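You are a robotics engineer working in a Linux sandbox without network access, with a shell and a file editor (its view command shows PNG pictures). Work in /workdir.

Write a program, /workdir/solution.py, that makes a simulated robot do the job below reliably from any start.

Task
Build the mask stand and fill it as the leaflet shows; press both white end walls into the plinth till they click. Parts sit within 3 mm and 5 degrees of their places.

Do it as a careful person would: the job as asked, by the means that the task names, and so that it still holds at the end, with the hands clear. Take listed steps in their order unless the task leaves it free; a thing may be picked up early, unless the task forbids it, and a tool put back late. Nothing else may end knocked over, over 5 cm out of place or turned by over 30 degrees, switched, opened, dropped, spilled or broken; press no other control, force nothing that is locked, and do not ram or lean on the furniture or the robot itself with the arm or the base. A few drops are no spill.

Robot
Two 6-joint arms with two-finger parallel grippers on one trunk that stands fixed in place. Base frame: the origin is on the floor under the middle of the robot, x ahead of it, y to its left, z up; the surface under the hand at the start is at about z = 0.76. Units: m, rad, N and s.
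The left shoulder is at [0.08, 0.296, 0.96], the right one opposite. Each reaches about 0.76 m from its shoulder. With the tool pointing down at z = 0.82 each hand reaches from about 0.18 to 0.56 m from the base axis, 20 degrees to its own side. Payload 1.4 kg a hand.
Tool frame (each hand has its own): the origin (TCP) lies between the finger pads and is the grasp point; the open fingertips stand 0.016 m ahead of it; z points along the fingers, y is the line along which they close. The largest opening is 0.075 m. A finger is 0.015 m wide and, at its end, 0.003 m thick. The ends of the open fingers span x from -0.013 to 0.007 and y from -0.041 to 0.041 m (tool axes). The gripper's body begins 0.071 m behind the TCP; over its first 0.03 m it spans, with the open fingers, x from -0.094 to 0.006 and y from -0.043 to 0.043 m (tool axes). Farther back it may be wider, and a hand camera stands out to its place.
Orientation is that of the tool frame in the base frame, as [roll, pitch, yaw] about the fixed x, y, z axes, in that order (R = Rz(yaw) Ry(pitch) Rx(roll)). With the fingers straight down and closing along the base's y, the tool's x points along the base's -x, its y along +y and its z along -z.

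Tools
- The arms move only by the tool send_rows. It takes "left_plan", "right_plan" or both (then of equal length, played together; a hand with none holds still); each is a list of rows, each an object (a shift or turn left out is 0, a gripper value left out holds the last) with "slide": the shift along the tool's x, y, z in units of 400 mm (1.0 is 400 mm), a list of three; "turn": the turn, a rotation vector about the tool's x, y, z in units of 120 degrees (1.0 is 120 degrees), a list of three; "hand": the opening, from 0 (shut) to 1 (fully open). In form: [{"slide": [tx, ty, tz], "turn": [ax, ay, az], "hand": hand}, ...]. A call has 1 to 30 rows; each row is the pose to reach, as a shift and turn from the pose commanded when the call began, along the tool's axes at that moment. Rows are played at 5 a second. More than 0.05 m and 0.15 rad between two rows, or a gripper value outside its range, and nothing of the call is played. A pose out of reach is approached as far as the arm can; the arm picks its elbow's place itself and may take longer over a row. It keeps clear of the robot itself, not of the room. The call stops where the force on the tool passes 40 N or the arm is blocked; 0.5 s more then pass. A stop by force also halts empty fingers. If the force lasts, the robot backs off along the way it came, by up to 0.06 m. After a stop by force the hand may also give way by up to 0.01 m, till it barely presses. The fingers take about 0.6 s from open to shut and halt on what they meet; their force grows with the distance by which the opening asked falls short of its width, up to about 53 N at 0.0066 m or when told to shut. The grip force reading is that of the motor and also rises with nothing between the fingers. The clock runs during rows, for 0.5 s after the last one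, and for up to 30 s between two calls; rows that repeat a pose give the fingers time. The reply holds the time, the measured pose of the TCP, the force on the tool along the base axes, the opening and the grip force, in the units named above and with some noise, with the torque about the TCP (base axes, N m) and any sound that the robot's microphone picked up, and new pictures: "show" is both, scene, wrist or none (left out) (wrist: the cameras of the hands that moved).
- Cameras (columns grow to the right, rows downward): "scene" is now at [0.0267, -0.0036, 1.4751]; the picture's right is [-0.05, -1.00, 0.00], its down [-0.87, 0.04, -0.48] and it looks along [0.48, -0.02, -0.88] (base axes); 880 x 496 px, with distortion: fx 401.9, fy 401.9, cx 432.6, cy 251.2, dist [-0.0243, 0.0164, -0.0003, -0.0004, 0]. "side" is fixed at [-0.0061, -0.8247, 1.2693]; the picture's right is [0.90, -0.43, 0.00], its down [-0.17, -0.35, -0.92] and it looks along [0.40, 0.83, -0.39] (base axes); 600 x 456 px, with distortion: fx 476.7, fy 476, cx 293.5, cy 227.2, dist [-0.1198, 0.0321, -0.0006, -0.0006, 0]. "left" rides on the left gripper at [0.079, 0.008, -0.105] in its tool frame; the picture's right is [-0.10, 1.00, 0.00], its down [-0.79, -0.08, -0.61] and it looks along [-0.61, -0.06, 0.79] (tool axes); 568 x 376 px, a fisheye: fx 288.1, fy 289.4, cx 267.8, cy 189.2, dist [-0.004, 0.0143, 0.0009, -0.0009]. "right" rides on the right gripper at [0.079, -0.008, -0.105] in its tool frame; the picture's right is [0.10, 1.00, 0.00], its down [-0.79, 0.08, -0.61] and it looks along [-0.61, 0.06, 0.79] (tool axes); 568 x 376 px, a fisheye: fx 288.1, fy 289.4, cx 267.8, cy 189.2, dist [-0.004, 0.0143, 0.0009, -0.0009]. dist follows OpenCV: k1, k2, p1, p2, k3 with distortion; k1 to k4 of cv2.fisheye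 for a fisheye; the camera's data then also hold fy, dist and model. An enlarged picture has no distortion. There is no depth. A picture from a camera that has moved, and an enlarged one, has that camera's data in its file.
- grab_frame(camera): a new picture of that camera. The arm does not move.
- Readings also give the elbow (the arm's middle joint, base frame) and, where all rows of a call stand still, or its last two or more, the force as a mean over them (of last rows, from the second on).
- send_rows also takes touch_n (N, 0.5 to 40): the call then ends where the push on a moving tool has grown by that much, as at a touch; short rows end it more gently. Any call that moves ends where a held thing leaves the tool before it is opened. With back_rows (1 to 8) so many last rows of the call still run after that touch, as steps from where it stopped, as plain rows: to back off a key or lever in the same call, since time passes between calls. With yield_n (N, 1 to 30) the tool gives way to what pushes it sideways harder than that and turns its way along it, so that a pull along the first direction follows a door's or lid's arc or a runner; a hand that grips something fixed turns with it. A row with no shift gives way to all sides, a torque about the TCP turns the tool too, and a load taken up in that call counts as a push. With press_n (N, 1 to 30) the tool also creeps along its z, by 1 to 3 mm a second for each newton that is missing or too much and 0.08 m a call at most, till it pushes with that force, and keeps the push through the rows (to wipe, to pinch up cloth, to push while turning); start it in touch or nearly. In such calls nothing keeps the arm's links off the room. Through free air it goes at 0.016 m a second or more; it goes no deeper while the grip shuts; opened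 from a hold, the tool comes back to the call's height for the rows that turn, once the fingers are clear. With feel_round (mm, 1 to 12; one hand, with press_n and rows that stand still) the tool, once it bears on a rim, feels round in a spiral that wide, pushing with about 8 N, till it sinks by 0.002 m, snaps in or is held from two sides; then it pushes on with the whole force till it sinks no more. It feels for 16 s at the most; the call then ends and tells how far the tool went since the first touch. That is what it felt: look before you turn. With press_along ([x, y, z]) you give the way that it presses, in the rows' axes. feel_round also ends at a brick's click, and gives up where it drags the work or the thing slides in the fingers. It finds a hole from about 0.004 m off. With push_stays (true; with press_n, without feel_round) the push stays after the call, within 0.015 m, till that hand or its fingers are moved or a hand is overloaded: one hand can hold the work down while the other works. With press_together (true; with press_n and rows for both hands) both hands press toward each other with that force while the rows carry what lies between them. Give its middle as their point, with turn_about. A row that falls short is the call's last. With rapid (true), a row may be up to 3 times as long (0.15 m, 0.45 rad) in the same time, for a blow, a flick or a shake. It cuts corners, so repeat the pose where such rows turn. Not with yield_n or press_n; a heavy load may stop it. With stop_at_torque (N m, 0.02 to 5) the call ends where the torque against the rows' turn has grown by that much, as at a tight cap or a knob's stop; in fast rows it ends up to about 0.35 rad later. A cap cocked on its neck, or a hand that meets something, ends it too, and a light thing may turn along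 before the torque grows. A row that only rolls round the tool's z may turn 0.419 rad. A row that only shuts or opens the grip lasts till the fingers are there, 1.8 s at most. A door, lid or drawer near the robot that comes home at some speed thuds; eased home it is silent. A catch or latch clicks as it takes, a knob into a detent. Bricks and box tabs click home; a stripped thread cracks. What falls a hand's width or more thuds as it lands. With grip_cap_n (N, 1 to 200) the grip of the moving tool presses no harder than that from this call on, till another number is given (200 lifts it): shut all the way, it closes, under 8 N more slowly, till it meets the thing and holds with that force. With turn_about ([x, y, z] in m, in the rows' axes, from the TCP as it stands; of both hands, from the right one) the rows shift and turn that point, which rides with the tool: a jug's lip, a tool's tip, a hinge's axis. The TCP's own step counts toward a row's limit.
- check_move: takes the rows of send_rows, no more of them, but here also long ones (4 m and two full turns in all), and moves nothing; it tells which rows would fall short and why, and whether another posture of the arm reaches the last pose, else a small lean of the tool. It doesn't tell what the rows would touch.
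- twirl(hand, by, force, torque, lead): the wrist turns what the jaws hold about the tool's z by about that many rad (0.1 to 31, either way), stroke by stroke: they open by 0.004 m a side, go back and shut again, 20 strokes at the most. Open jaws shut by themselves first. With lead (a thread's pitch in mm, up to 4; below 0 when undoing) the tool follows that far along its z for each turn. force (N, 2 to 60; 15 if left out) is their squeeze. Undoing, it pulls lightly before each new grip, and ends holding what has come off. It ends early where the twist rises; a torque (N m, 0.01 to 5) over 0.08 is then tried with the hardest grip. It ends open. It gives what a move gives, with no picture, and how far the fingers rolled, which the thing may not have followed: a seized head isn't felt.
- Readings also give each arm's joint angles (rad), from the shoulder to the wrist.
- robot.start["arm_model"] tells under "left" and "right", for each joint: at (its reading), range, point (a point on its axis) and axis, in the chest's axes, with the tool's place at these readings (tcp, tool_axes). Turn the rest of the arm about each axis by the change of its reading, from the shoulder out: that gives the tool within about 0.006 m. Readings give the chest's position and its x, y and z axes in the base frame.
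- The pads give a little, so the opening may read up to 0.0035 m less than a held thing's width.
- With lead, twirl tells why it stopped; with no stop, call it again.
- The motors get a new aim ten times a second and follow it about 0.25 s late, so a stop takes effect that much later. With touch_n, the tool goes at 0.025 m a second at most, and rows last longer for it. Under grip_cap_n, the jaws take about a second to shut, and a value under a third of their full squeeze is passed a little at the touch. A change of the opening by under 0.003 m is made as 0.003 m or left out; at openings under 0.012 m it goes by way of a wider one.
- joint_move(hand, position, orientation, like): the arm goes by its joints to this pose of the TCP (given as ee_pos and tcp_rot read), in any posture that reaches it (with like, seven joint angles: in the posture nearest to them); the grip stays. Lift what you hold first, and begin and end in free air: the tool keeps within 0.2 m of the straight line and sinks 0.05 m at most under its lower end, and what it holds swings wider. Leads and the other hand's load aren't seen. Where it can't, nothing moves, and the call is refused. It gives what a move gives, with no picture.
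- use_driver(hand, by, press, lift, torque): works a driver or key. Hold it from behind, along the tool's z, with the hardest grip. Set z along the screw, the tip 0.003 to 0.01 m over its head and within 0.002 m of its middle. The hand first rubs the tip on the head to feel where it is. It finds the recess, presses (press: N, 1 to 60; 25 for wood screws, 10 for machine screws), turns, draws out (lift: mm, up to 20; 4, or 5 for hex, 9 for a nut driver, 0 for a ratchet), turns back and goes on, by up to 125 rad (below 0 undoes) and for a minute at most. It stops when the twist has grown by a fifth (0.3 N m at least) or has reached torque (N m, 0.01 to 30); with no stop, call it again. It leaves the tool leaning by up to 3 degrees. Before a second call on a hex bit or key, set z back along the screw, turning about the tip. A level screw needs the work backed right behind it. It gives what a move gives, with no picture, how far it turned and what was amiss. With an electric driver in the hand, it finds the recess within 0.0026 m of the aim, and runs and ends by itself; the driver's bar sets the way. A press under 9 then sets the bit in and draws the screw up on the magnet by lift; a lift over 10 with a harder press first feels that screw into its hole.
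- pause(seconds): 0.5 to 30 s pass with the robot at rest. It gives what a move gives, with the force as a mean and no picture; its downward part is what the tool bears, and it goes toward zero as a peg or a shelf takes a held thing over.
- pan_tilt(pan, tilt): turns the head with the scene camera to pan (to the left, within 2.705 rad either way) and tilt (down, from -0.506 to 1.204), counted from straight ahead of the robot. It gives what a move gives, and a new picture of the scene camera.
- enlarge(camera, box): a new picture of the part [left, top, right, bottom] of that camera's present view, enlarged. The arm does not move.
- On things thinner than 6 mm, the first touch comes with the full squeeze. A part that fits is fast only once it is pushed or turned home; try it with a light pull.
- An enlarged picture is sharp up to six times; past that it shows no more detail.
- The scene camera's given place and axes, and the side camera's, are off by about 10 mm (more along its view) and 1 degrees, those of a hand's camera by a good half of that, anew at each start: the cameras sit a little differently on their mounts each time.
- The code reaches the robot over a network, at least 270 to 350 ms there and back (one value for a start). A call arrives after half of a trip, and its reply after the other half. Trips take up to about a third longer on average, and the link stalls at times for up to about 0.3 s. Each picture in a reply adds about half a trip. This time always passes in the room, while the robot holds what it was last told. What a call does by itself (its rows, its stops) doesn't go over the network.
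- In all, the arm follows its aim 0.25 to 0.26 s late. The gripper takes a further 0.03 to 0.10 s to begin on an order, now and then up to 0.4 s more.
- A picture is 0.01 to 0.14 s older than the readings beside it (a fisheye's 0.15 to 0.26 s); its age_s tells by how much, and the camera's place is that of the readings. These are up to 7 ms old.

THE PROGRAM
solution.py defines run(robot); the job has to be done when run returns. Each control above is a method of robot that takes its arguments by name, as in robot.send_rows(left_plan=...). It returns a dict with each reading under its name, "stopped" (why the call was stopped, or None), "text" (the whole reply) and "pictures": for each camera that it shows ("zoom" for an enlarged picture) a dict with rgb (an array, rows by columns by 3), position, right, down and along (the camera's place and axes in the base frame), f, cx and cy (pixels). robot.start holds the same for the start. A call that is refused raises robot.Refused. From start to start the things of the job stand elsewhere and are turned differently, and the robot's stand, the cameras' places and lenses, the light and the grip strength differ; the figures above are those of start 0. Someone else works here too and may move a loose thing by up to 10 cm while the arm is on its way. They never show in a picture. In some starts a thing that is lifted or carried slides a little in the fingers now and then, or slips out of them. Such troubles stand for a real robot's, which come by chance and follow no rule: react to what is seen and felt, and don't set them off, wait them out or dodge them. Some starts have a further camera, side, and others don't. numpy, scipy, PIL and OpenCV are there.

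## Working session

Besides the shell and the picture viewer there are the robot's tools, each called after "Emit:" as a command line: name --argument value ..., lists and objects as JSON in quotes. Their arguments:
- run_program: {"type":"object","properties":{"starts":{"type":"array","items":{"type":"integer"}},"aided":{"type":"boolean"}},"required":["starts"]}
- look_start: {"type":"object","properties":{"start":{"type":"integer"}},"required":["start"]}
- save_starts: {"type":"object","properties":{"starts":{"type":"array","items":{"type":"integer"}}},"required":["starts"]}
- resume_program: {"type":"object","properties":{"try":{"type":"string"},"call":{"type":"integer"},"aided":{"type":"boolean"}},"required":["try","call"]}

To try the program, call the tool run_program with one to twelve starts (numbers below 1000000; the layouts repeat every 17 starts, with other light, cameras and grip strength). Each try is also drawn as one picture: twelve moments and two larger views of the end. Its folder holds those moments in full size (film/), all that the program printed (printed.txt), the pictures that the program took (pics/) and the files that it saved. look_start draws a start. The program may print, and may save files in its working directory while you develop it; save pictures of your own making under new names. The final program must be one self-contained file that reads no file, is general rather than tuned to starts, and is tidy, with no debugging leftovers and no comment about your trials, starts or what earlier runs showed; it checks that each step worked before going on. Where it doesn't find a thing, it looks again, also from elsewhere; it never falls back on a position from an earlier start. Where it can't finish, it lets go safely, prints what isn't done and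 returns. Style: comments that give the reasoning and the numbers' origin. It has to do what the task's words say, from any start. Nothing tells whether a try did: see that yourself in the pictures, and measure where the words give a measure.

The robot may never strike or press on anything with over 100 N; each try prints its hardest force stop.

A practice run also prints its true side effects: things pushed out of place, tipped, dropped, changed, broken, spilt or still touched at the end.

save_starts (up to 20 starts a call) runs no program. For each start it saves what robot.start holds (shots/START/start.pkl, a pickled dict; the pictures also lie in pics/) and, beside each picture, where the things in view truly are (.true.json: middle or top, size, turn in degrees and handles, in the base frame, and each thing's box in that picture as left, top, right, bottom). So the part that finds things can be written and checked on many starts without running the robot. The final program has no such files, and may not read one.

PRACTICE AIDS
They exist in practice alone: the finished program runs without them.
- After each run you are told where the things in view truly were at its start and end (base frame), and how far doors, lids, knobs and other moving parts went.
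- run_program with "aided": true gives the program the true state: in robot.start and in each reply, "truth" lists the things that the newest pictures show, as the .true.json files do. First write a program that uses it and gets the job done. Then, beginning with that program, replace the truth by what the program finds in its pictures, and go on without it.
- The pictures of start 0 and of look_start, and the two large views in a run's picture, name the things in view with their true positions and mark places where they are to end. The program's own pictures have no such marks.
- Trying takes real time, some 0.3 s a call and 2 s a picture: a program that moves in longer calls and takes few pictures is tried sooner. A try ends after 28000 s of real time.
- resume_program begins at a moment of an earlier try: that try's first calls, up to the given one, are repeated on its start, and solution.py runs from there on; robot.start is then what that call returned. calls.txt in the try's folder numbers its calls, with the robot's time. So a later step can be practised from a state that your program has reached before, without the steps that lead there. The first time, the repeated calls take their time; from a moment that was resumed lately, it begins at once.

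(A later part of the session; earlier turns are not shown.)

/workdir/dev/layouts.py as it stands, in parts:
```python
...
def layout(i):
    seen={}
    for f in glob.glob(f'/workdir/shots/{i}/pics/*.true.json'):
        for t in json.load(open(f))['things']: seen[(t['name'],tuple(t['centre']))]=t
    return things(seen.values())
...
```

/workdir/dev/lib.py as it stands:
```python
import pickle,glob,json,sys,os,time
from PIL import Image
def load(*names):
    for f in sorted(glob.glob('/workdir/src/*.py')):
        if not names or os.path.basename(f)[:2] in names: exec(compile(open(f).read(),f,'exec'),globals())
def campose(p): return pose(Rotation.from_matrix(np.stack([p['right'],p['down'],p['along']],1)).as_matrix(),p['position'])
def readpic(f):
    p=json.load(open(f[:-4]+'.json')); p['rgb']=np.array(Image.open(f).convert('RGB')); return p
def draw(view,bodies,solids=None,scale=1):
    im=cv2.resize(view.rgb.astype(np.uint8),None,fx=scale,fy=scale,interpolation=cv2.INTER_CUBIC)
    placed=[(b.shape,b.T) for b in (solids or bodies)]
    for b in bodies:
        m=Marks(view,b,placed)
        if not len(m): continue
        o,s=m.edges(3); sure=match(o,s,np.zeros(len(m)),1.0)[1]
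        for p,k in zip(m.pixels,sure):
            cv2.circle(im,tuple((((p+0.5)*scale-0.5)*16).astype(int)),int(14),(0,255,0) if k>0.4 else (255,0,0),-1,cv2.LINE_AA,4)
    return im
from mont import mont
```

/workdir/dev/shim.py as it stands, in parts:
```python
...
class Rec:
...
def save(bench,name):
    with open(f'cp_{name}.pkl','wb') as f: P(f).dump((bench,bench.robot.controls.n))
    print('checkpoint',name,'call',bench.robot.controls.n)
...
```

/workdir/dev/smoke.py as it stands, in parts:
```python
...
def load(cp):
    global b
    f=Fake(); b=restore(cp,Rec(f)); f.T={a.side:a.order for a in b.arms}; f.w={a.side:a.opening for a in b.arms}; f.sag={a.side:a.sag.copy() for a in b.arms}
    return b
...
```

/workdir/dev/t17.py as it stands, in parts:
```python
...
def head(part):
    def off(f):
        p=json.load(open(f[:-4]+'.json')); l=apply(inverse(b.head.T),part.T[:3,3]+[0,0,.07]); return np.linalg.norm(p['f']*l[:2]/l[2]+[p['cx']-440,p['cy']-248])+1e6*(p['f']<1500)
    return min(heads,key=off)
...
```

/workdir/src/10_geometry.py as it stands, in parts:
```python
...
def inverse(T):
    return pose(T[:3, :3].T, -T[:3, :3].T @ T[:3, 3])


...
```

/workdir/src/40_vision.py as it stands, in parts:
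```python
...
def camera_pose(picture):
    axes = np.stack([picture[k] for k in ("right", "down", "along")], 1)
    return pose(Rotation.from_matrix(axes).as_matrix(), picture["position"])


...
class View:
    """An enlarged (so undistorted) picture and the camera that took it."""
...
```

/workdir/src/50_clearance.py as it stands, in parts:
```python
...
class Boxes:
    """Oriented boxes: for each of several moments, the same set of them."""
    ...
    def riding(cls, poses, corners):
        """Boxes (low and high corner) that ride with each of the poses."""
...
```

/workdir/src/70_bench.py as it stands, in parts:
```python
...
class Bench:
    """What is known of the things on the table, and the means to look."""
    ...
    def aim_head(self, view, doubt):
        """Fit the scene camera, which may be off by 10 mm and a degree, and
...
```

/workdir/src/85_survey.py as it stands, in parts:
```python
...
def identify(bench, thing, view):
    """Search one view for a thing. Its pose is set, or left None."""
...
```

```bash
cd /workdir/dev; cat > t70.py <<'E'
from shim import *
class R: start=pickle.load(open('/workdir/shots/0/start.pkl','rb')); Refused=Exception
d='/workdir/runs/'+sys.argv[1]; n=int(d.split('start')[1]); L=layouts.layout(n%17)
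fs=[f for f in sorted(glob.glob(d+'/pics/*zoom.png'))[:3] if Image.open(f).size[0]==880]
b=Bench(Rec(R())); b.lens=readpic(d+'/pics/000_scene.png'); b.head.T=camera_pose(b.lens)
def view(f):
    v=View(readpic(f),b.head); v.blockers=Boxes.riding(at(z=5),HAND_BODY); return v
v=view(fs[0]); identify(b,b.plinth,v) and identify(b,b.board,v); identify(b,b.leaflet,v); v=view(fs[1]); b.aim_head(v,.3)
off=b.board.T@inverse(L['board'])
for p in b.panels: identify(b,p,v); print('true',(off@L[p.name])[:3,3]/MM)
Image.fromarray(draw(v,b.things,scale=2)[300:900,100:900]).save('/workdir/v/a.png')
E
python3 t70.py 038_start32; grep "cand.*panel" ../runs/038_start32/log.txt | head
```

```text
cand plinth 101 0.94 131 0.97 [488.01  72.03 770.48] 1.00
cand board 342 0.82 171 0.77 [527.32  78.11 770.5 ] 1.00
cand leaflet 117 0.80 123 0.71 [773.08  37.55 760.04] 0.91
cand blue panel 84 0.96 69 0.56 [523.99 313.51 770.46] 1.00
cand blue panel 84 0.96 69 0.56 [524.07 313.62 770.45] 1.00
cand blue panel 71 0.96 50 0.82 [573.13 307.91 770.6 ] 0.81
cand blue panel 67 0.96 51 0.56 [573.71 336.9  770.59] 0.81
cand blue panel 70 0.86 40 0.57 [574.92 380.34 770.56] 0.80
true [527.22 313.02 770.98]
cand orange panel 82 0.96 78 0.97 [468.16 313.13 770.47] 1.00
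cand orange panel 82 0.96 78 0.97 [468.2  313.32 770.45] 1.00
cand orange panel 102 0.55 30 0.77 [452.92 348.28 798.13] -0.45
cand orange panel 106 0.52 23 0.77 [469.15 349.15 770.49] 0.96
cand orange panel 88 0.76 22 0.95 [491.34 299.98 771.97] 0.93
true [472.22 312.93 771.  ]
cand green panel 78 0.91 40 0.45 [412.51 312.66 770.44] 1.00
cand green panel 100 0.79 27 0.16 [443.25 334.71 771.69] 0.81
cand green panel 96 0.81 16 0.46 [437.92 292.48 770.44] 0.87
cand green panel 98 0.50 9 0.38 [413.48 321.85 771.58] 0.94
cand green panel 96 0.53 2 0.54 [424.05 307.68 770.49] 0.87
true [417.22 312.84 771.01]
cand blue panel 84 0.98 74 0.55 [519.01 317.09 770.5 ]
cand orange panel 81 0.96 89 0.96 [463.9  316.96 770.49]
cand green panel 78 0.91 46 0.50 [408.47 316.39 770.5 ]
```

View /workdir/v/a.png

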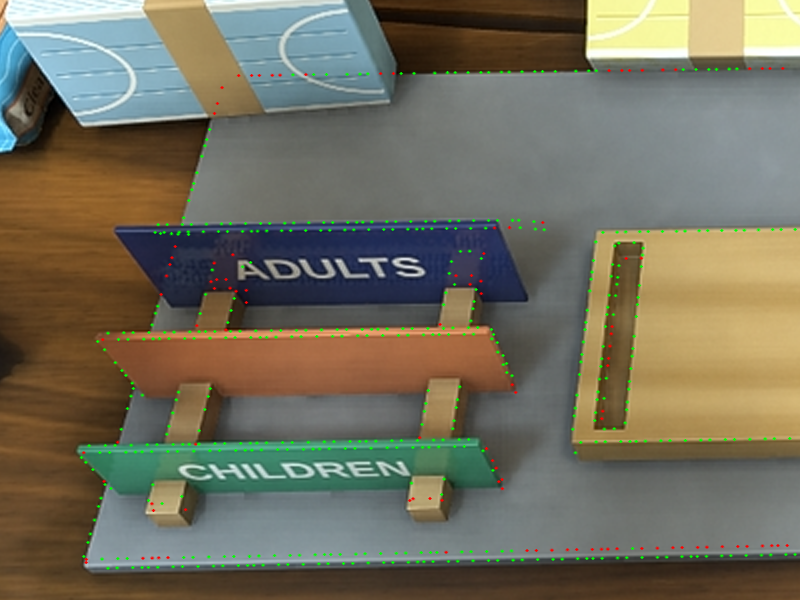

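```bash
cd /workdir; ls; wc -l src/*; cat dev/t56.out | tail -40; ps aux | grep python | head
```

```text
dev
pics
runs
shots
solution.py
src
start0
v
   113 src/10_geometry.py
    84 src/20_kinematics.py
   145 src/30_shapes.py
    51 src/35_parts.py
   270 src/40_vision.py
    81 src/50_clearance.py
   245 src/55_search.py
   243 src/60_arm.py
   126 src/65_route.py
   303 src/70_bench.py
   252 src/80_grips.py
   125 src/85_survey.py
   341 src/87_fingertips.py
   383 src/90_steps.py
    80 src/99_run.py
  2842 total
033_start35 L1 49 72 43 86 78 28 37 83 leaflet [ 241. -127.] -1 32s
032_start44 L10 43 79 30 44 48 29 63 63 leaflet [282. -86.] -1 31s
039_start55 L4 42 73 37 63 53 25 29 63 leaflet [269.  15.] -1 31s
032_start59 L8 WRONG blue panel 22 37 81 40 86 79 36 43 85_ leaflet [281. -61.] 0 31s
039_start60 L9 WRONG blue panel 26 46 72 35 65 47 46 39 76 leaflet [250. -59.] 2 33s
039_start62 L11 43 78 31 56 49 38 31 67_ leaflet [254. -64.] 2 33s
033_start57 L6 36 82 WRONG green panel 14 27 69 64 36 28 93 leaflet [261. -55.] -1 33s
039_start66 L15 19 63 25 86 76 48_ 48 56 leaflet [236. -45.] 2 32s
034_start17 L0 WRONG blue panel 23 49 72 WRONG green panel 16 32 66 46 27 51_ 67 leaflet [262. -13.] -1 31s
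036_start22 L5 50 71 38 73 60 29 55_ 75 leaflet [249. -55.] -3 32s
038_start29 L12 47 74 39 62 60 40_ 28 79_ leaflet [278.  26.] -3 32s
038_start30 L13 WRONG blue panel 20 47 69 30 56 51 40 46_ 60 leaflet [249.  19.] -1 32s
038_start32 L15 WRONG blue panel 27 39 73 16 63 64 52_ 60 58 leaflet [240. -37.] 1 33s
036_start33 L16 29 46 29 61 54 41 60_ 98_ leaflet [257. -47.] -4 31s
038_start49 L15 20 54 24 66 65 51_ 44 57 leaflet [236. -45.] 2 31s
041_start68 L0 WRONG blue panel 27 39 73 41 71 73 38 54_ 69 leaflet [262. -12.] -1 32s
041_start72 L4 47 74 34 63 59 33 43 77 leaflet [267.  15.] -1 31s
041_start73 L5 WRONG blue panel 15 37 72 32 61 72 31 34_ 43 leaflet [244. -53.] -6 30s
agent    15963  0.0  0.0   4320  2660 ?        S    13:41   0:00 grep python
```

```bash
cd /workdir; cat src/55_search.py; cat dev/t56.py; cat dev/t70.py
```

```text
# --------------------------------------------------------------- searching

# Colours are log(red / green), log(blue / green) and log(green) of a lit face,
# less those of the grey board; that takes out the camera's cast and exposure.
# Each thing has one for its broad faces and one for the rest.
WHITE = [(0.01, -0.02, 0.6)] * 2
TINTS = {"board": [(0, 0, 0)] * 2, "plinth": [(0.19, -0.38, 0.35)] * 2,
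         "blue panel": [(-0.05, 0.42, -0.45)] * 2,
         "orange panel": [(0.49, -0.41, 0)] * 2,
         "green panel": [(-0.42, -0.22, 0.1)] * 2,
         "blue bundle": [(-0.16, 0.06, 0.5), (-0.03, -0.02, 0.5)],
         "yellow bundle": [(0.08, -0.48, 0.5), (0.03, -0.16, 0.55)]}


class Search:
    """Finds one thing anywhere in a view. Random resting poses are scored by
    the edges and colours that they explain and the known things don't, and
    the best are varied till they are close enough for a Fit."""

    BINS = 8  # directions of edges

    def __init__(self, view, thing, known, board):
        self.view, self.thing, self.shape = view, thing, thing.shape
        self.board = board.T
        self.eye = view.camera.T[:3, 3]
        self.pixel = (TABLE_Z - self.eye[2]) / self.rays([view.size / 2])[0, 2] / view.f
        # The scene camera's error shows the more, the larger the thing is.
        self.blurs = (np.repeat([7, 5, 3.5, 2.2, 1.4], 2) * MM
                      * max(1, self.shape.size.max() / 0.3))
        self.weigh_colours([t for t in known if t is not board])
        self.weigh_edges(known)
        self.sample_shape()

    def rays(self, pixels):
        flat = (pixels - self.view.centre) / self.view.f
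        return np.c_[flat, np.ones(len(flat))] @ self.view.camera.T[:3, :3].T

    def depth_of(self, sets):
        """How far the nearest of some boxes is at each pixel."""
        width, height = self.view.size // 4
        pixels = np.indices((width, height)).T.reshape(-1, 2) * 4 + 1.5
        boxes, ends = Boxes.join(sets), self.eye + 2 * self.rays(pixels)
        share = np.concatenate([boxes.crossed(some, self.eye)
                                for some in np.array_split(ends, 30)])
        depth = np.where(share > 0, 2 * (1 - share), np.inf).reshape(height, width)
        return cv2.resize(depth, self.view.size, interpolation=cv2.INTER_NEAREST)

    def hue_fit(self, tint, slack=0.08, burnt=False):
        """Shade and glare wash a hue out, but hardly change it otherwise.
        Channels that are burnt out may be as bright as the tint calls for."""
        strength, way = np.linalg.norm(tint[:2]), unit(np.add(tint[:2], 1e-6))
        off = np.insert(self.colours[..., :2] - tint[:2], 1, 0, axis=2)
        off = np.where(burnt, off.max(2, keepdims=True), off)
        miss = (off[..., ::2] - off[..., 1:2]) @ np.c_[way, way[::-1] * [1, -1]]
        miss /= slack + strength * np.array([0.25, 0.08])
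        return np.exp(-0.5 * np.sum(miss ** 2, 2) ** 2)

    def weigh_colours(self, solids):
        rgb = cv2.GaussianBlur(self.view.rgb, (0, 0), 1.2)
        log = np.log(rgb + 4)
        self.colours = (log - log[..., 1:2] * [1, 0, 1])[..., [0, 2, 1]]
        self.depth = self.depth_of([self.view.blockers] + [
            Boxes.riding(t.T, t.shape.hull) for t in solids])
        self.taken = np.isfinite(self.depth)
        grey = (self.hue_fit((0, 0), 0.15) > 0.5) & ~self.taken
        if self.board is None:
            self.colours[..., 2] = 0
        else:
            on_board = self.depth_of([Boxes.riding(self.board, BOARD.hull)])
            grey &= np.isfinite(on_board)
            self.depth = np.minimum(self.depth, on_board)
        if grey.any():
            self.colours -= np.median(self.colours[grey], 0)
        if self.board is not None:
            self.taken |= (self.hue_fit((0, 0)) > 0.5) & (abs(self.colours[..., 2]) < 0.3)
        self.tints = np.array(TINTS.get(self.thing.name, WHITE))
        burnt = rgb > 240
        if self.thing.name in TINTS:  # what is all burnt out passes only for white
            burnt &= rgb.min(2, keepdims=True) < 230
        self.hues = np.array([self.hue_fit(tint, burnt=burnt) for tint in self.tints])

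    def weigh_edges(self, known):
        """For each blur and direction, the log odds that a pixel lies on a
        thing's edge: one is found there 8 times in 10, against the rate at
        which such edges lie about in that part of the picture."""
        gx, gy = self.view.slopes
        level = 8 * (1.2 + self.view.grain)
        found = cv2.Canny(np.int16(8 * gx), np.int16(8 * gy), level, 2 * level,
                          L2gradient=True)
        explained = np.zeros_like(found)
        for thing in known:
            marks = Marks(self.view, thing, [(t.shape, t.T) for t in known])
            for pixel, run in zip(marks.pixels, marks.normals[:, ::-1] * [5, -5]):
                cv2.line(explained, np.int32(pixel - run), np.int32(pixel + run), 1, 4)
        found[explained > 0] = 0
        doubled = np.arctan2(2 * np.sum(gx * gy, 2), np.sum(gx * gx - gy * gy, 2))
        self.edge_odds = {blur: np.zeros((self.BINS, *found.shape), np.float16)
                          for blur in self.blurs}
        for k in range(self.BINS):
            along = abs(wrapped(doubled - 2 * np.pi * k / self.BINS)) < 5 / self.BINS
            far = self.pixel * cv2.distanceTransform(
                np.uint8(~along | (found == 0)), cv2.DIST_L2, 3)
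            for blur, maps in self.edge_odds.items():
                hit = np.exp(-0.5 * np.minimum(far / blur, 9) ** 2)
                usual = np.clip(cv2.blur(hit, (61, 61)), 0.15, 0.8)
                maps[k] = (hit * np.log(0.8 / usual)
                           + (1 - hit) * (1 - explained) * np.log(0.3 / (1.1 - usual)))

    def sample_shape(self):
        """About 110 points on the edges and 80 on the faces."""
        shape = self.shape
        self.stride = max(len(shape.rank) * shape.SPACING / 110, 8 * MM)
        self.edge = np.flatnonzero(shape.convex
                                   & (shape.rank < shape.SPACING / self.stride))
        areas = np.prod(shape.size) / shape.size
        axes = np.repeat([0, 1, 2], np.ceil(80 * areas / areas.sum()).astype(int))
        steps = np.arange(len(axes))
        self.normals = np.eye(3)[axes] * (-1) ** steps[:, None]
        even = np.outer(steps // 2, [0.8192, 0.671, 0.5497]) % 1 - 0.5
        self.spots = shape.size * np.where(self.normals, self.normals / 2, 0.9 * even)
        self.patch = min(2 * areas.sum() / len(axes), 500 * MM ** 2)
        self.kinds = np.minimum(axes, 1)

    def poses(self, guesses):
        """Turns and middles for guesses of x, y, yaw, pitch and roll (about
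        the thing's length). Each is let down till it rests."""
        R = Rotation.from_euler("ZXY", guesses[:, 2:]).as_matrix()
        middles = np.c_[guesses[:, :2], np.zeros(len(R))]
        points = self.edge_points(R, middles)
        floor = TABLE_Z
        if self.board is not None:
            local = apply(inverse(self.board), points)
            over = (abs(local[..., :2]) < BOARD.high[:2] - MM).all(2)
            floor = floor + over * BOARD_THICK * MM
        middles[:, 2] = (floor - points[..., 2]).max(1)
        return R, middles

    def edge_points(self, R, middles):
        local = self.shape.points[self.edge] - self.shape.middle
        return local @ R.transpose(0, 2, 1) + middles[:, None]

    def read(self, points):
        """The pixels of points, exact and whole, and whether they show."""
        pixels, depth = self.view.project(points)
        seen = self.view.holds(pixels)
        col, row = np.moveaxis(np.int32(pixels * seen[..., None] + 0.5), -1, 0)
        return pixels, row, col, seen & (depth < self.depth[row, col] + 4 * MM)

    def score(self, R, middles, blur):
        """The log odds of each pose, where 10 mm of edge or 200 square
        millimetres of face count as one look; and the share of its faces that
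        has the right colour."""
        shape, edge, turned = self.shape, self.edge, R.transpose(0, 2, 1)
        toward = unit(((self.eye - middles)[:, None] @ R)[:, 0])
        points = self.edge_points(R, middles)
        pixels, row, col, seen = self.read(points)
        run = self.view.project(points + MM * shape.along[edge] @ turned)[0] - pixels
        way = np.arctan2(run[..., 0], -run[..., 1]) * self.BINS / np.pi
        odds = self.edge_odds[blur][np.int32(way.round()) % self.BINS, row, col]
        a, b = toward @ shape.face_a[edge].T, toward @ shape.face_b[edge].T
        seen &= np.maximum(a, b) > 0.05
        # An edge between two visible faces of one colour often fails to show.
        odds = np.where(np.minimum(a, b) > 0.05, np.maximum(odds, -0.3), odds)
        length = np.sqrt(1.001 - (toward @ shape.along[edge].T) ** 2) * self.stride
        total = np.sum(odds * seen * length, 1) / (10 * MM)
        total[points[..., 0].min(1) < TABLE_EDGE] = -np.inf
        if self.board is not None:
            # What has its middle beside the board hardly stays clear of the table.
            beside = (abs(apply(inverse(self.board), middles)) > BOARD.high)[:, :2].any(1)
            total -= 15 * (beside & (points[..., 2].min(1) > TABLE_Z + 3 * MM))
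        # Wood grain can pass for a part that lies flat, and few of them do.
        total -= 15 * (R[:, 2, 2] < 0.8)
        _, row, col, seen = self.read(self.spots @ turned + middles[:, None])
        # A face that is turned from the ceiling's light is darker.
        dark = self.tints[self.kinds, 2] - self.colours[row, col, 2]
        fit = self.hues[self.kinds, row, col] * (dark > -0.45) * (
            dark < 1.05 - 0.7 * R[:, 2] @ self.normals.T)
        area = np.maximum(toward @ self.normals.T, 0) * self.patch * seen
        odds = fit * ~self.taken[row, col] - 0.7 * (1 - fit)
        return (total + np.sum(odds * area, 1) / (200 * MM ** 2),
                np.sum(fit * area, 1) / (area.sum(1) + 1e-9))

    def scores(self, guesses, blur):
        return np.concatenate([self.score(*self.poses(some), blur)[0] for some
                               in np.array_split(guesses, len(guesses) // 1000 + 1)])

    def first_guesses(self, roll, near, rng, count=100000):
        """Put middles where the picture has the thing's colour; if `near`
        is given, no farther than so much from that thing's outline. Half of
        the guesses for a lying thing have it propped up, by up to 35 degrees."""
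        size = self.shape.size
        width = int(np.median(size) / self.pixel / 2) + 1
        chance = cv2.blur(self.hues[0] * ~self.taken, (width, width)).ravel().clip(1e-4)
        picks = rng.choice(len(chance), count, p=chance / chance.sum())
        rays = self.rays(np.stack(np.divmod(picks, self.view.size[0])[::-1], 1))
        roll -= (roll > 1) * rng.uniform(-35, 35, count).clip(0) * DEG
        drop = BOARD_Z + (size[2] * np.cos(roll) + size[0] * np.sin(roll)) / 2 - self.eye[2]
        middles = self.eye + rays * (drop / np.minimum(rays[:, 2], -0.01))[:, None]
        keep = (middles[:, 0] > TABLE_EDGE) & (np.linalg.norm(middles[:, :2], axis=1) < 1)
        if near:
            thing, far = near
            beyond = abs(apply(inverse(thing.T), middles)) - thing.shape.high
            keep &= beyond[:, :2].max(1) < far
        yaw = rng.uniform(-np.pi, np.pi, count)
        return np.c_[middles[:, :2], yaw, 0 * yaw, roll][keep][:14000]

    def candidates(self, roll, tumbles, near, rng):
        """The few best poses for a thing that rests at this roll or, if it
        tumbles, somewhat askew."""
        guesses = self.first_guesses(roll, near, rng)
        if not len(guesses):
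            return []
        scores = self.scores(guesses, self.blurs[0])
        for blur, keep in zip(self.blurs, np.geomspace(200, 20, 10).astype(int)):
            kept = guesses[np.argsort(-scores)[:keep]]
            spread = blur * np.array([1.3, 1.3, 2 / self.shape.size[1],
                                      8 * tumbles, 25 * tumbles])
            varied = kept[:, None] + rng.normal(0, spread, (len(kept), 20, 5))
            # Some are set level again, and one has its top and foot swapped.
            varied[:, 1:13, 3], varied[:, 1:8, 4] = 0, roll
            varied[:, 0] = kept
            if roll > 1:
                varied[:, -1] = kept * [1, 1, 1, -1, -1] + [0, 0, np.pi, 0, np.pi]
            tried = self.scores(varied.reshape(-1, 5), blur).reshape(len(kept), -1)
            tried -= 4 * (varied[..., 3:] != (0, roll)).any(2)  # few things rest askew
            guesses, scores = varied[np.arange(len(kept)), tried.argmax(1)], tried.max(1)
        best = []
        for R, middle in zip(*self.poses(guesses[np.argsort(-scores)])):
            T = pose(R, middle) @ at(*-self.shape.middle)
            T = T @ HALF_TURN if T[0, 0] < 0 and T[2, 2] > 0.95 else T
            if not any(alike(T, other) for other in best):
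                best.append(T)
        return best[:4]

    def judge(self, T):
        T = T[None] @ at(*self.shape.middle)
        return [value[0] for value in self.score(T[:, :3, :3], T[:, :3, 3], self.blurs[-1])]


def alike(A, B):
    """Whether two poses are nearly the same, one maybe turned end for end."""
    return any((np.array(apart(A, C)) < (20 * MM, 15 * DEG)).all()
               for C in (B, B @ HALF_TURN))
"""replay the first two scene pictures of every full run through find_board + identification"""
from shim import *
class R: start=pickle.load(open('/workdir/shots/0/start.pkl','rb')); Refused=Exception
def one(d):
    n=int(d.split('start')[1]); L=layouts.layout(n%17)
    fs=[f for f in sorted(glob.glob(d+'/pics/*zoom.png'))[:3] if Image.open(f).size[0]==880]
    if len(fs)<2: return None
    b=Bench(Rec(R())); b.lens=readpic(d+'/pics/000_scene.png'); b.head.T=camera_pose(b.lens)
    def view(f):
        v=View(readpic(f),b.head); v.blockers=Boxes.riding(at(z=5),HAND_BODY); return v
    log=[]; lib.print=lambda *a:log.append(a); t=time.process_time()
    v=view(fs[0])
    if not(identify(b,b.plinth,v) and identify(b,b.board,v)): return d+' NO BOARD'
    identify(b,b.leaflet,v); v=view(fs[1]); b.aim_head(v,.3)
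    lf=None if b.leaflet.T is None else inverse(b.board.T)@b.leaflet.T; lf=lf if lf is None else '%s %.0f'%((lf[:2,3]/MM).round(),heading(lf[:3,1])/DEG-90)
    off=b.board.T@inverse(L['board']); o=[]
    for p in b.search_order:
        log.clear(); ok=identify(b,p,v)
        keys=['wall 1','wall 2'] if p in b.walls else ['rail' if p is b.rail else p.name]
        if not ok: o.append('MISS '+p.name); continue
        e=min(np.linalg.norm(apply(p.T,p.shape.middle)-apply(off@L[k],p.shape.middle)) for k in keys)
        ms=sorted((float(a[3].split()[1])*float(a[3].split()[0])*float(a[3].split()[2]) for a in log),reverse=True)
        o.append(('WRONG %s %.0f '%(p.name,e/MM) if e>.012 else '')+'%.0f'%ms[0]+'_'*int(p.T[2,2]<.7))
    return d.split('/')[-1]+' L%d '%(n%17)+' '.join(o)+' leaflet %s'%lf+' %.0fs'%(time.process_time()-t)
if __name__=='__main__':
    from multiprocessing import Pool
    ds={}
    for d in sorted(glob.glob('/workdir/runs/0[3-9]*')):
        if os.path.exists(d+'/log.txt') and 'cand plinth' in open(d+'/log.txt').read().split('checkpoint')[0]: ds[d.split('start')[1]]=d
    if sys.argv[1:]: ds={k:v for k,v in ds.items() if k in sys.argv[1:]}
    for x in Pool(2).imap(one,list(ds.values())):
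        if x: print(x,flush=True)
from shim import *
class R: start=pickle.load(open('/workdir/shots/0/start.pkl','rb')); Refused=Exception
d='/workdir/runs/'+sys.argv[1]; n=int(d.split('start')[1]); L=layouts.layout(n%17)
fs=[f for f in sorted(glob.glob(d+'/pics/*zoom.png'))[:3] if Image.open(f).size[0]==880]
b=Bench(Rec(R())); b.lens=readpic(d+'/pics/000_scene.png'); b.head.T=camera_pose(b.lens)
def view(f):
    v=View(readpic(f),b.head); v.blockers=Boxes.riding(at(z=5),HAND_BODY); return v
v=view(fs[0]); identify(b,b.plinth,v) and identify(b,b.board,v); identify(b,b.leaflet,v); v=view(fs[1]); b.aim_head(v,.3)
off=b.board.T@inverse(L['board'])
for p in b.panels: identify(b,p,v); print('true',(off@L[p.name])[:3,3]/MM)
Image.fromarray(draw(v,b.things,scale=2)[300:900,100:900]).save('/workdir/v/a.png')
```

```bash
cd /workdir; cat src/85_survey.py
```

```text
# ---------------------------------------------------------------- surveying

def identify(bench, thing, view):
    """Search one view for a thing. Its pose is set, or left None."""
    thing.T = None
    board, is_part = bench.board, thing in bench.parts
    rolls = [0, 90 * DEG] if is_part else [LEAFLET_LEAN * (thing is bench.leaflet)]
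    near = ((bench.plinth, 0.06) if thing is board
            else None if board.T is None else (board, 0.2 if is_part else 0.3))
    search = Search(view, thing, bench.things, board)
    bodies = [view.camera, bench.plinth, thing]
    before = best = [body.T for body in bodies]
    highest = 0
    for guess in sum((search.candidates(roll, is_part, near, bench.rng) for roll in rolls), []):
        set_poses(bodies, before[:2] + [guess])
        if thing is board:
            fit = bench.aim_head(view, 1)
        else:
            riders = [t for t in bench.things if thing in (t, t.carrier)]
            fit = Fit([view], riders, bench.things, [thing], [bench.prior(thing)])
        (count, share), (odds, hue) = fit.support(), search.judge(thing.T)
        if any(alike(thing.T, T) for T in thing.refuted):
            odds /= 2
        print("cand", thing.name, count, "%.2f %.0f %.2f" % (share, odds, hue), thing.T[:3, 3] / MM, "%.2f" % thing.T[2, 2])
        # Walls and panels come in holders on the board. Beside it, the
        # leaflet's white rim or the wood's grain can pass for one of them.
        astray = thing in bench.walls + bench.panels and not bench.over(board, thing)
        merit = odds * share * hue * (0.5 if astray else 1)
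        # Real finds reach at least a third more than these limits.
        if (count > 45 and share > (0.6 if is_part else 0.45) and hue > 0.3
                and odds > 28 and merit > highest):
            highest, best = merit, [body.T for body in bodies]
    set_poses(bodies, best)
    return highest > 0


def look_at(bench, arm, target):
    """Hold the open hand well above all parts, its camera on a point."""
    bearing = heading(target - arm.chain.shoulder)
    hands = np.array([at(*target) @ spin(Z, bearing + yaw * DEG) @ spin(Y, -tilt * DEG)
                      @ DOWN @ at(0.045, 0, -0.23)
                      for yaw in (0, -25, 25) for tilt in (20, 30, 10, 40, 0)])
    bench.park(bench.other(arm))
    costs = awkwardness(arm, hands, arm.WIDEST, bench.obstacles(arm), 15 * MM)
    if costs.min() == np.inf:
        raise Trouble(f"the {arm.side} hand can't look there")
    bench.travel(arm, hands[np.argmin(costs + 0.02 * np.arange(len(hands)))], arm.WIDEST)


def find_board(bench):
    """Find the plinth, the board under it and the leaflet behind them; turn
    the head if they are not in view."""
    for aim in (None, (0, 1.0), (0.4, 0.9), (-0.4, 0.9), (0, 0.7)):
        if aim:
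            reply = bench.robot.call("pan_tilt", pan=aim[0], tilt=aim[1])
            bench.lens = reply["pictures"]["scene"]
            bench.head.T = camera_pose(bench.lens)
        view = bench.head_view()
        if identify(bench, bench.plinth, view) and identify(bench, bench.board, view):
            identify(bench, bench.leaflet, view)
            return
    raise Trouble("the plinth and its board are not to be seen")


def get_ready(bench):
    """Find everything, and learn how cameras and arms sit in the room."""
    bench.park_both()
    find_board(bench)
    view = bench.board_view()
    bench.aim_head(view, 0.3)
    for part in bench.search_order:
        identify(bench, part, view)
    bench.aim_head(view, 0.2)
    for arm, side in zip(bench.arms, (1, -1)):
        for y in (0.06, 0.14, 0):
            with suppress(Trouble):
                look_at(bench, arm, apply(bench.plinth.T, [0, side * y, 0]))
                if bench.calibrate_mount(arm, bench.hand_view(arm)):
                    break
        bench.look(arm, [bench.plinth])


def drop_stale(bench, view):
    """Follow the loose things that have shifted, and forget those that are
    gone. What is mostly hidden tells nothing."""
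    for thing in [bench.plinth] + bench.parts:
        if thing.T is None or thing.carrier or bench.holder(thing):
            continue
        seen = [t for t in bench.things if thing in (t, t.carrier)]
        for prior in (Prior(thing, thing.T, 0.01, 0.01), bench.prior(thing, 2)):
            fit = Fit([view], seen, bench.things, [thing], [prior])
            count, share = fit.support()
            if share > 0.6 or count < 30 or fit.shows(thing, 0.6):
                break
        else:
            print("stale", thing.name, count, share)
            thing.T = None


def survey(bench):
    """Bring all poses up to date. What the scene camera can't find is looked
    for with the hands' cameras, along both sides of the board."""
    bench.park_both()
    view = bench.board_view()
    drop_stale(bench, view)

    def search(view):
        for thing in [bench.plinth] + bench.search_order:
            if thing.local is None:
                identify(bench, thing, view)
        return all(thing.local is not None for thing in [bench.plinth] + bench.parts)

    if search(view):
        return
    for x, y in ((0, -0.3), (0.17, -0.1), (0.17, 0.1), (0.05, 0.28), (-0.1, 0.05), (-0.15, -0.2)):
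        arm = bench.left if y > 0 else bench.right
        if arm.load:
            continue
        with suppress(Trouble):
            look_at(bench, arm, apply(bench.board.T, [x, y, 0]))
            bench.look(arm)
            if search(bench.hand_view(arm, bench.WIDE_BOX)):
                return
```

```bash
cd /workdir/dev; pkill -f t56.py; (python3 t70.py 041_start73 > /tmp/a.txt &  python3 t70.py 034_start17 > /tmp/b.txt; wait); cat /tmp/a.txt /tmp/b.txt | cut -c1-150
```

```text
cand plinth 111 0.95 162 0.97 [376.61 -34.97 770.51] 1.00
cand board 366 0.80 161 0.46 [417.06 -23.68 770.49] 1.00
cand board 341 0.70 95 0.33 [ 418.26 -190.49  770.49] 1.00
cand board 366 0.80 158 0.47 [417.25 -36.06 770.49] 1.00
cand leaflet 124 0.80 127 0.65 [672.08 -80.59 760.04] 0.91
cand leaflet 123 0.70 116 0.73 [705.76 -80.35 760.01] 0.91
cand leaflet 124 0.63 98 0.67 [705.42   0.84 760.01] 0.91
cand blue panel 67 0.94 60 0.62 [411.61 213.11 770.47] 1.00
cand blue panel 67 0.94 62 0.62 [411.47 213.02 770.48] 1.00
cand blue panel 74 0.85 48 0.90 [436.8  221.   771.52] 0.94
cand blue panel 57 0.91 31 0.44 [456.83 210.88 770.83] 0.83
cand blue panel 58 0.91 37 0.88 [454.23 252.91 770.48] 0.85
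true [410.95 213.6  770.98]
cand orange panel 68 0.96 79 0.93 [356.28 212.57 770.49] 1.00
cand orange panel 68 0.96 79 0.95 [356.29 212.71 770.48] 1.00
cand orange panel 57 0.95 49 0.87 [387.08 229.63 770.48] 0.88
cand orange panel 95 0.69 23 0.57 [335.83 202.18 770.52] 0.92
cand orange panel 94 0.59 25 0.69 [356.06 215.71 770.9 ] 0.90
true [355.95 212.42 770.97]
cand green panel 64 0.95 54 0.63 [301.15 212.95 770.48] 1.00
cand green panel 69 0.77 39 0.61 [301.32 253.44 770.5 ] 1.00
cand green panel 78 0.64 37 0.77 [613.14 134.49 780.32] 0.82
cand green panel 80 0.62 36 0.79 [631.22 137.9  760.07] 0.80
cand green panel 76 0.67 27 0.75 [606.94 181.51 773.54] 0.22
cand green panel 78 0.51 16 0.75 [611.6  180.73 761.86] 0.01
cand green panel 76 0.62 17 0.79 [638.13 170.21 761.95] 0.30
true [300.95 212.24 770.97]
cand plinth 113 0.94 234 0.98 [329.8  -19.39 770.5 ] 1.00
cand board 365 0.81 248 0.70 [369.8  -10.93 770.49] 1.00
cand leaflet 120 0.86 156 0.67 [634.64 -24.35 760.04] 0.91
cand leaflet 115 0.70 105 0.81 [709.55  -8.63 760.01] 0.91
cand leaflet 116 0.57 18 0.75 [701.84  78.24 759.98] 0.91
cand blue panel 68 0.94 67 0.58 [362.52 224.79 770.5 ] 1.00
cand blue panel 68 0.94 71 0.59 [362.96 224.93 770.48] 1.00
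cand blue panel 57 0.93 57 0.93 [395.64 241.99 774.54] 0.89
cand blue panel 72 0.74 49 0.86 [385.31 221.27 771.22] 0.95
cand blue panel 58 0.88 40 0.79 [397.81 262.75 770.53] 0.89
true [363.06 224.63 770.99]
cand orange panel 67 0.97 80 0.93 [307.24 224.23 770.5 ] 1.00
cand orange panel 69 0.70 59 0.96 [307.07 252.76 770.49] 1.00
cand orange panel 58 0.97 53 0.95 [332.76 238.4  771.24] 0.91
cand orange panel 54 0.76 27 0.53 [ 696.17 -315.95  763.31] 0.97
cand orange panel 69 0.72 24 0.12 [ 554.35 -165.9   760.08] 0.86
cand orange panel 70 0.63 26 0.07 [ 554.82 -276.23  760.06] 0.84
true [308.06 224.15 770.98]
cand green panel 63 0.97 52 0.52 [252.38 224.75 770.47] 1.00
cand green panel 58 0.93 42 0.81 [266.45 239.79 770.51] 0.95
cand green panel 84 0.68 28 0.65 [268.19 186.4  770.44] 0.91
cand green panel 61 0.92 30 0.59 [256.8  218.04 766.91] 1.00
cand green panel 83 0.83 36 0.87 [266.85 212.09 774.11] 0.95
true [253.05 224.68 770.97]
```

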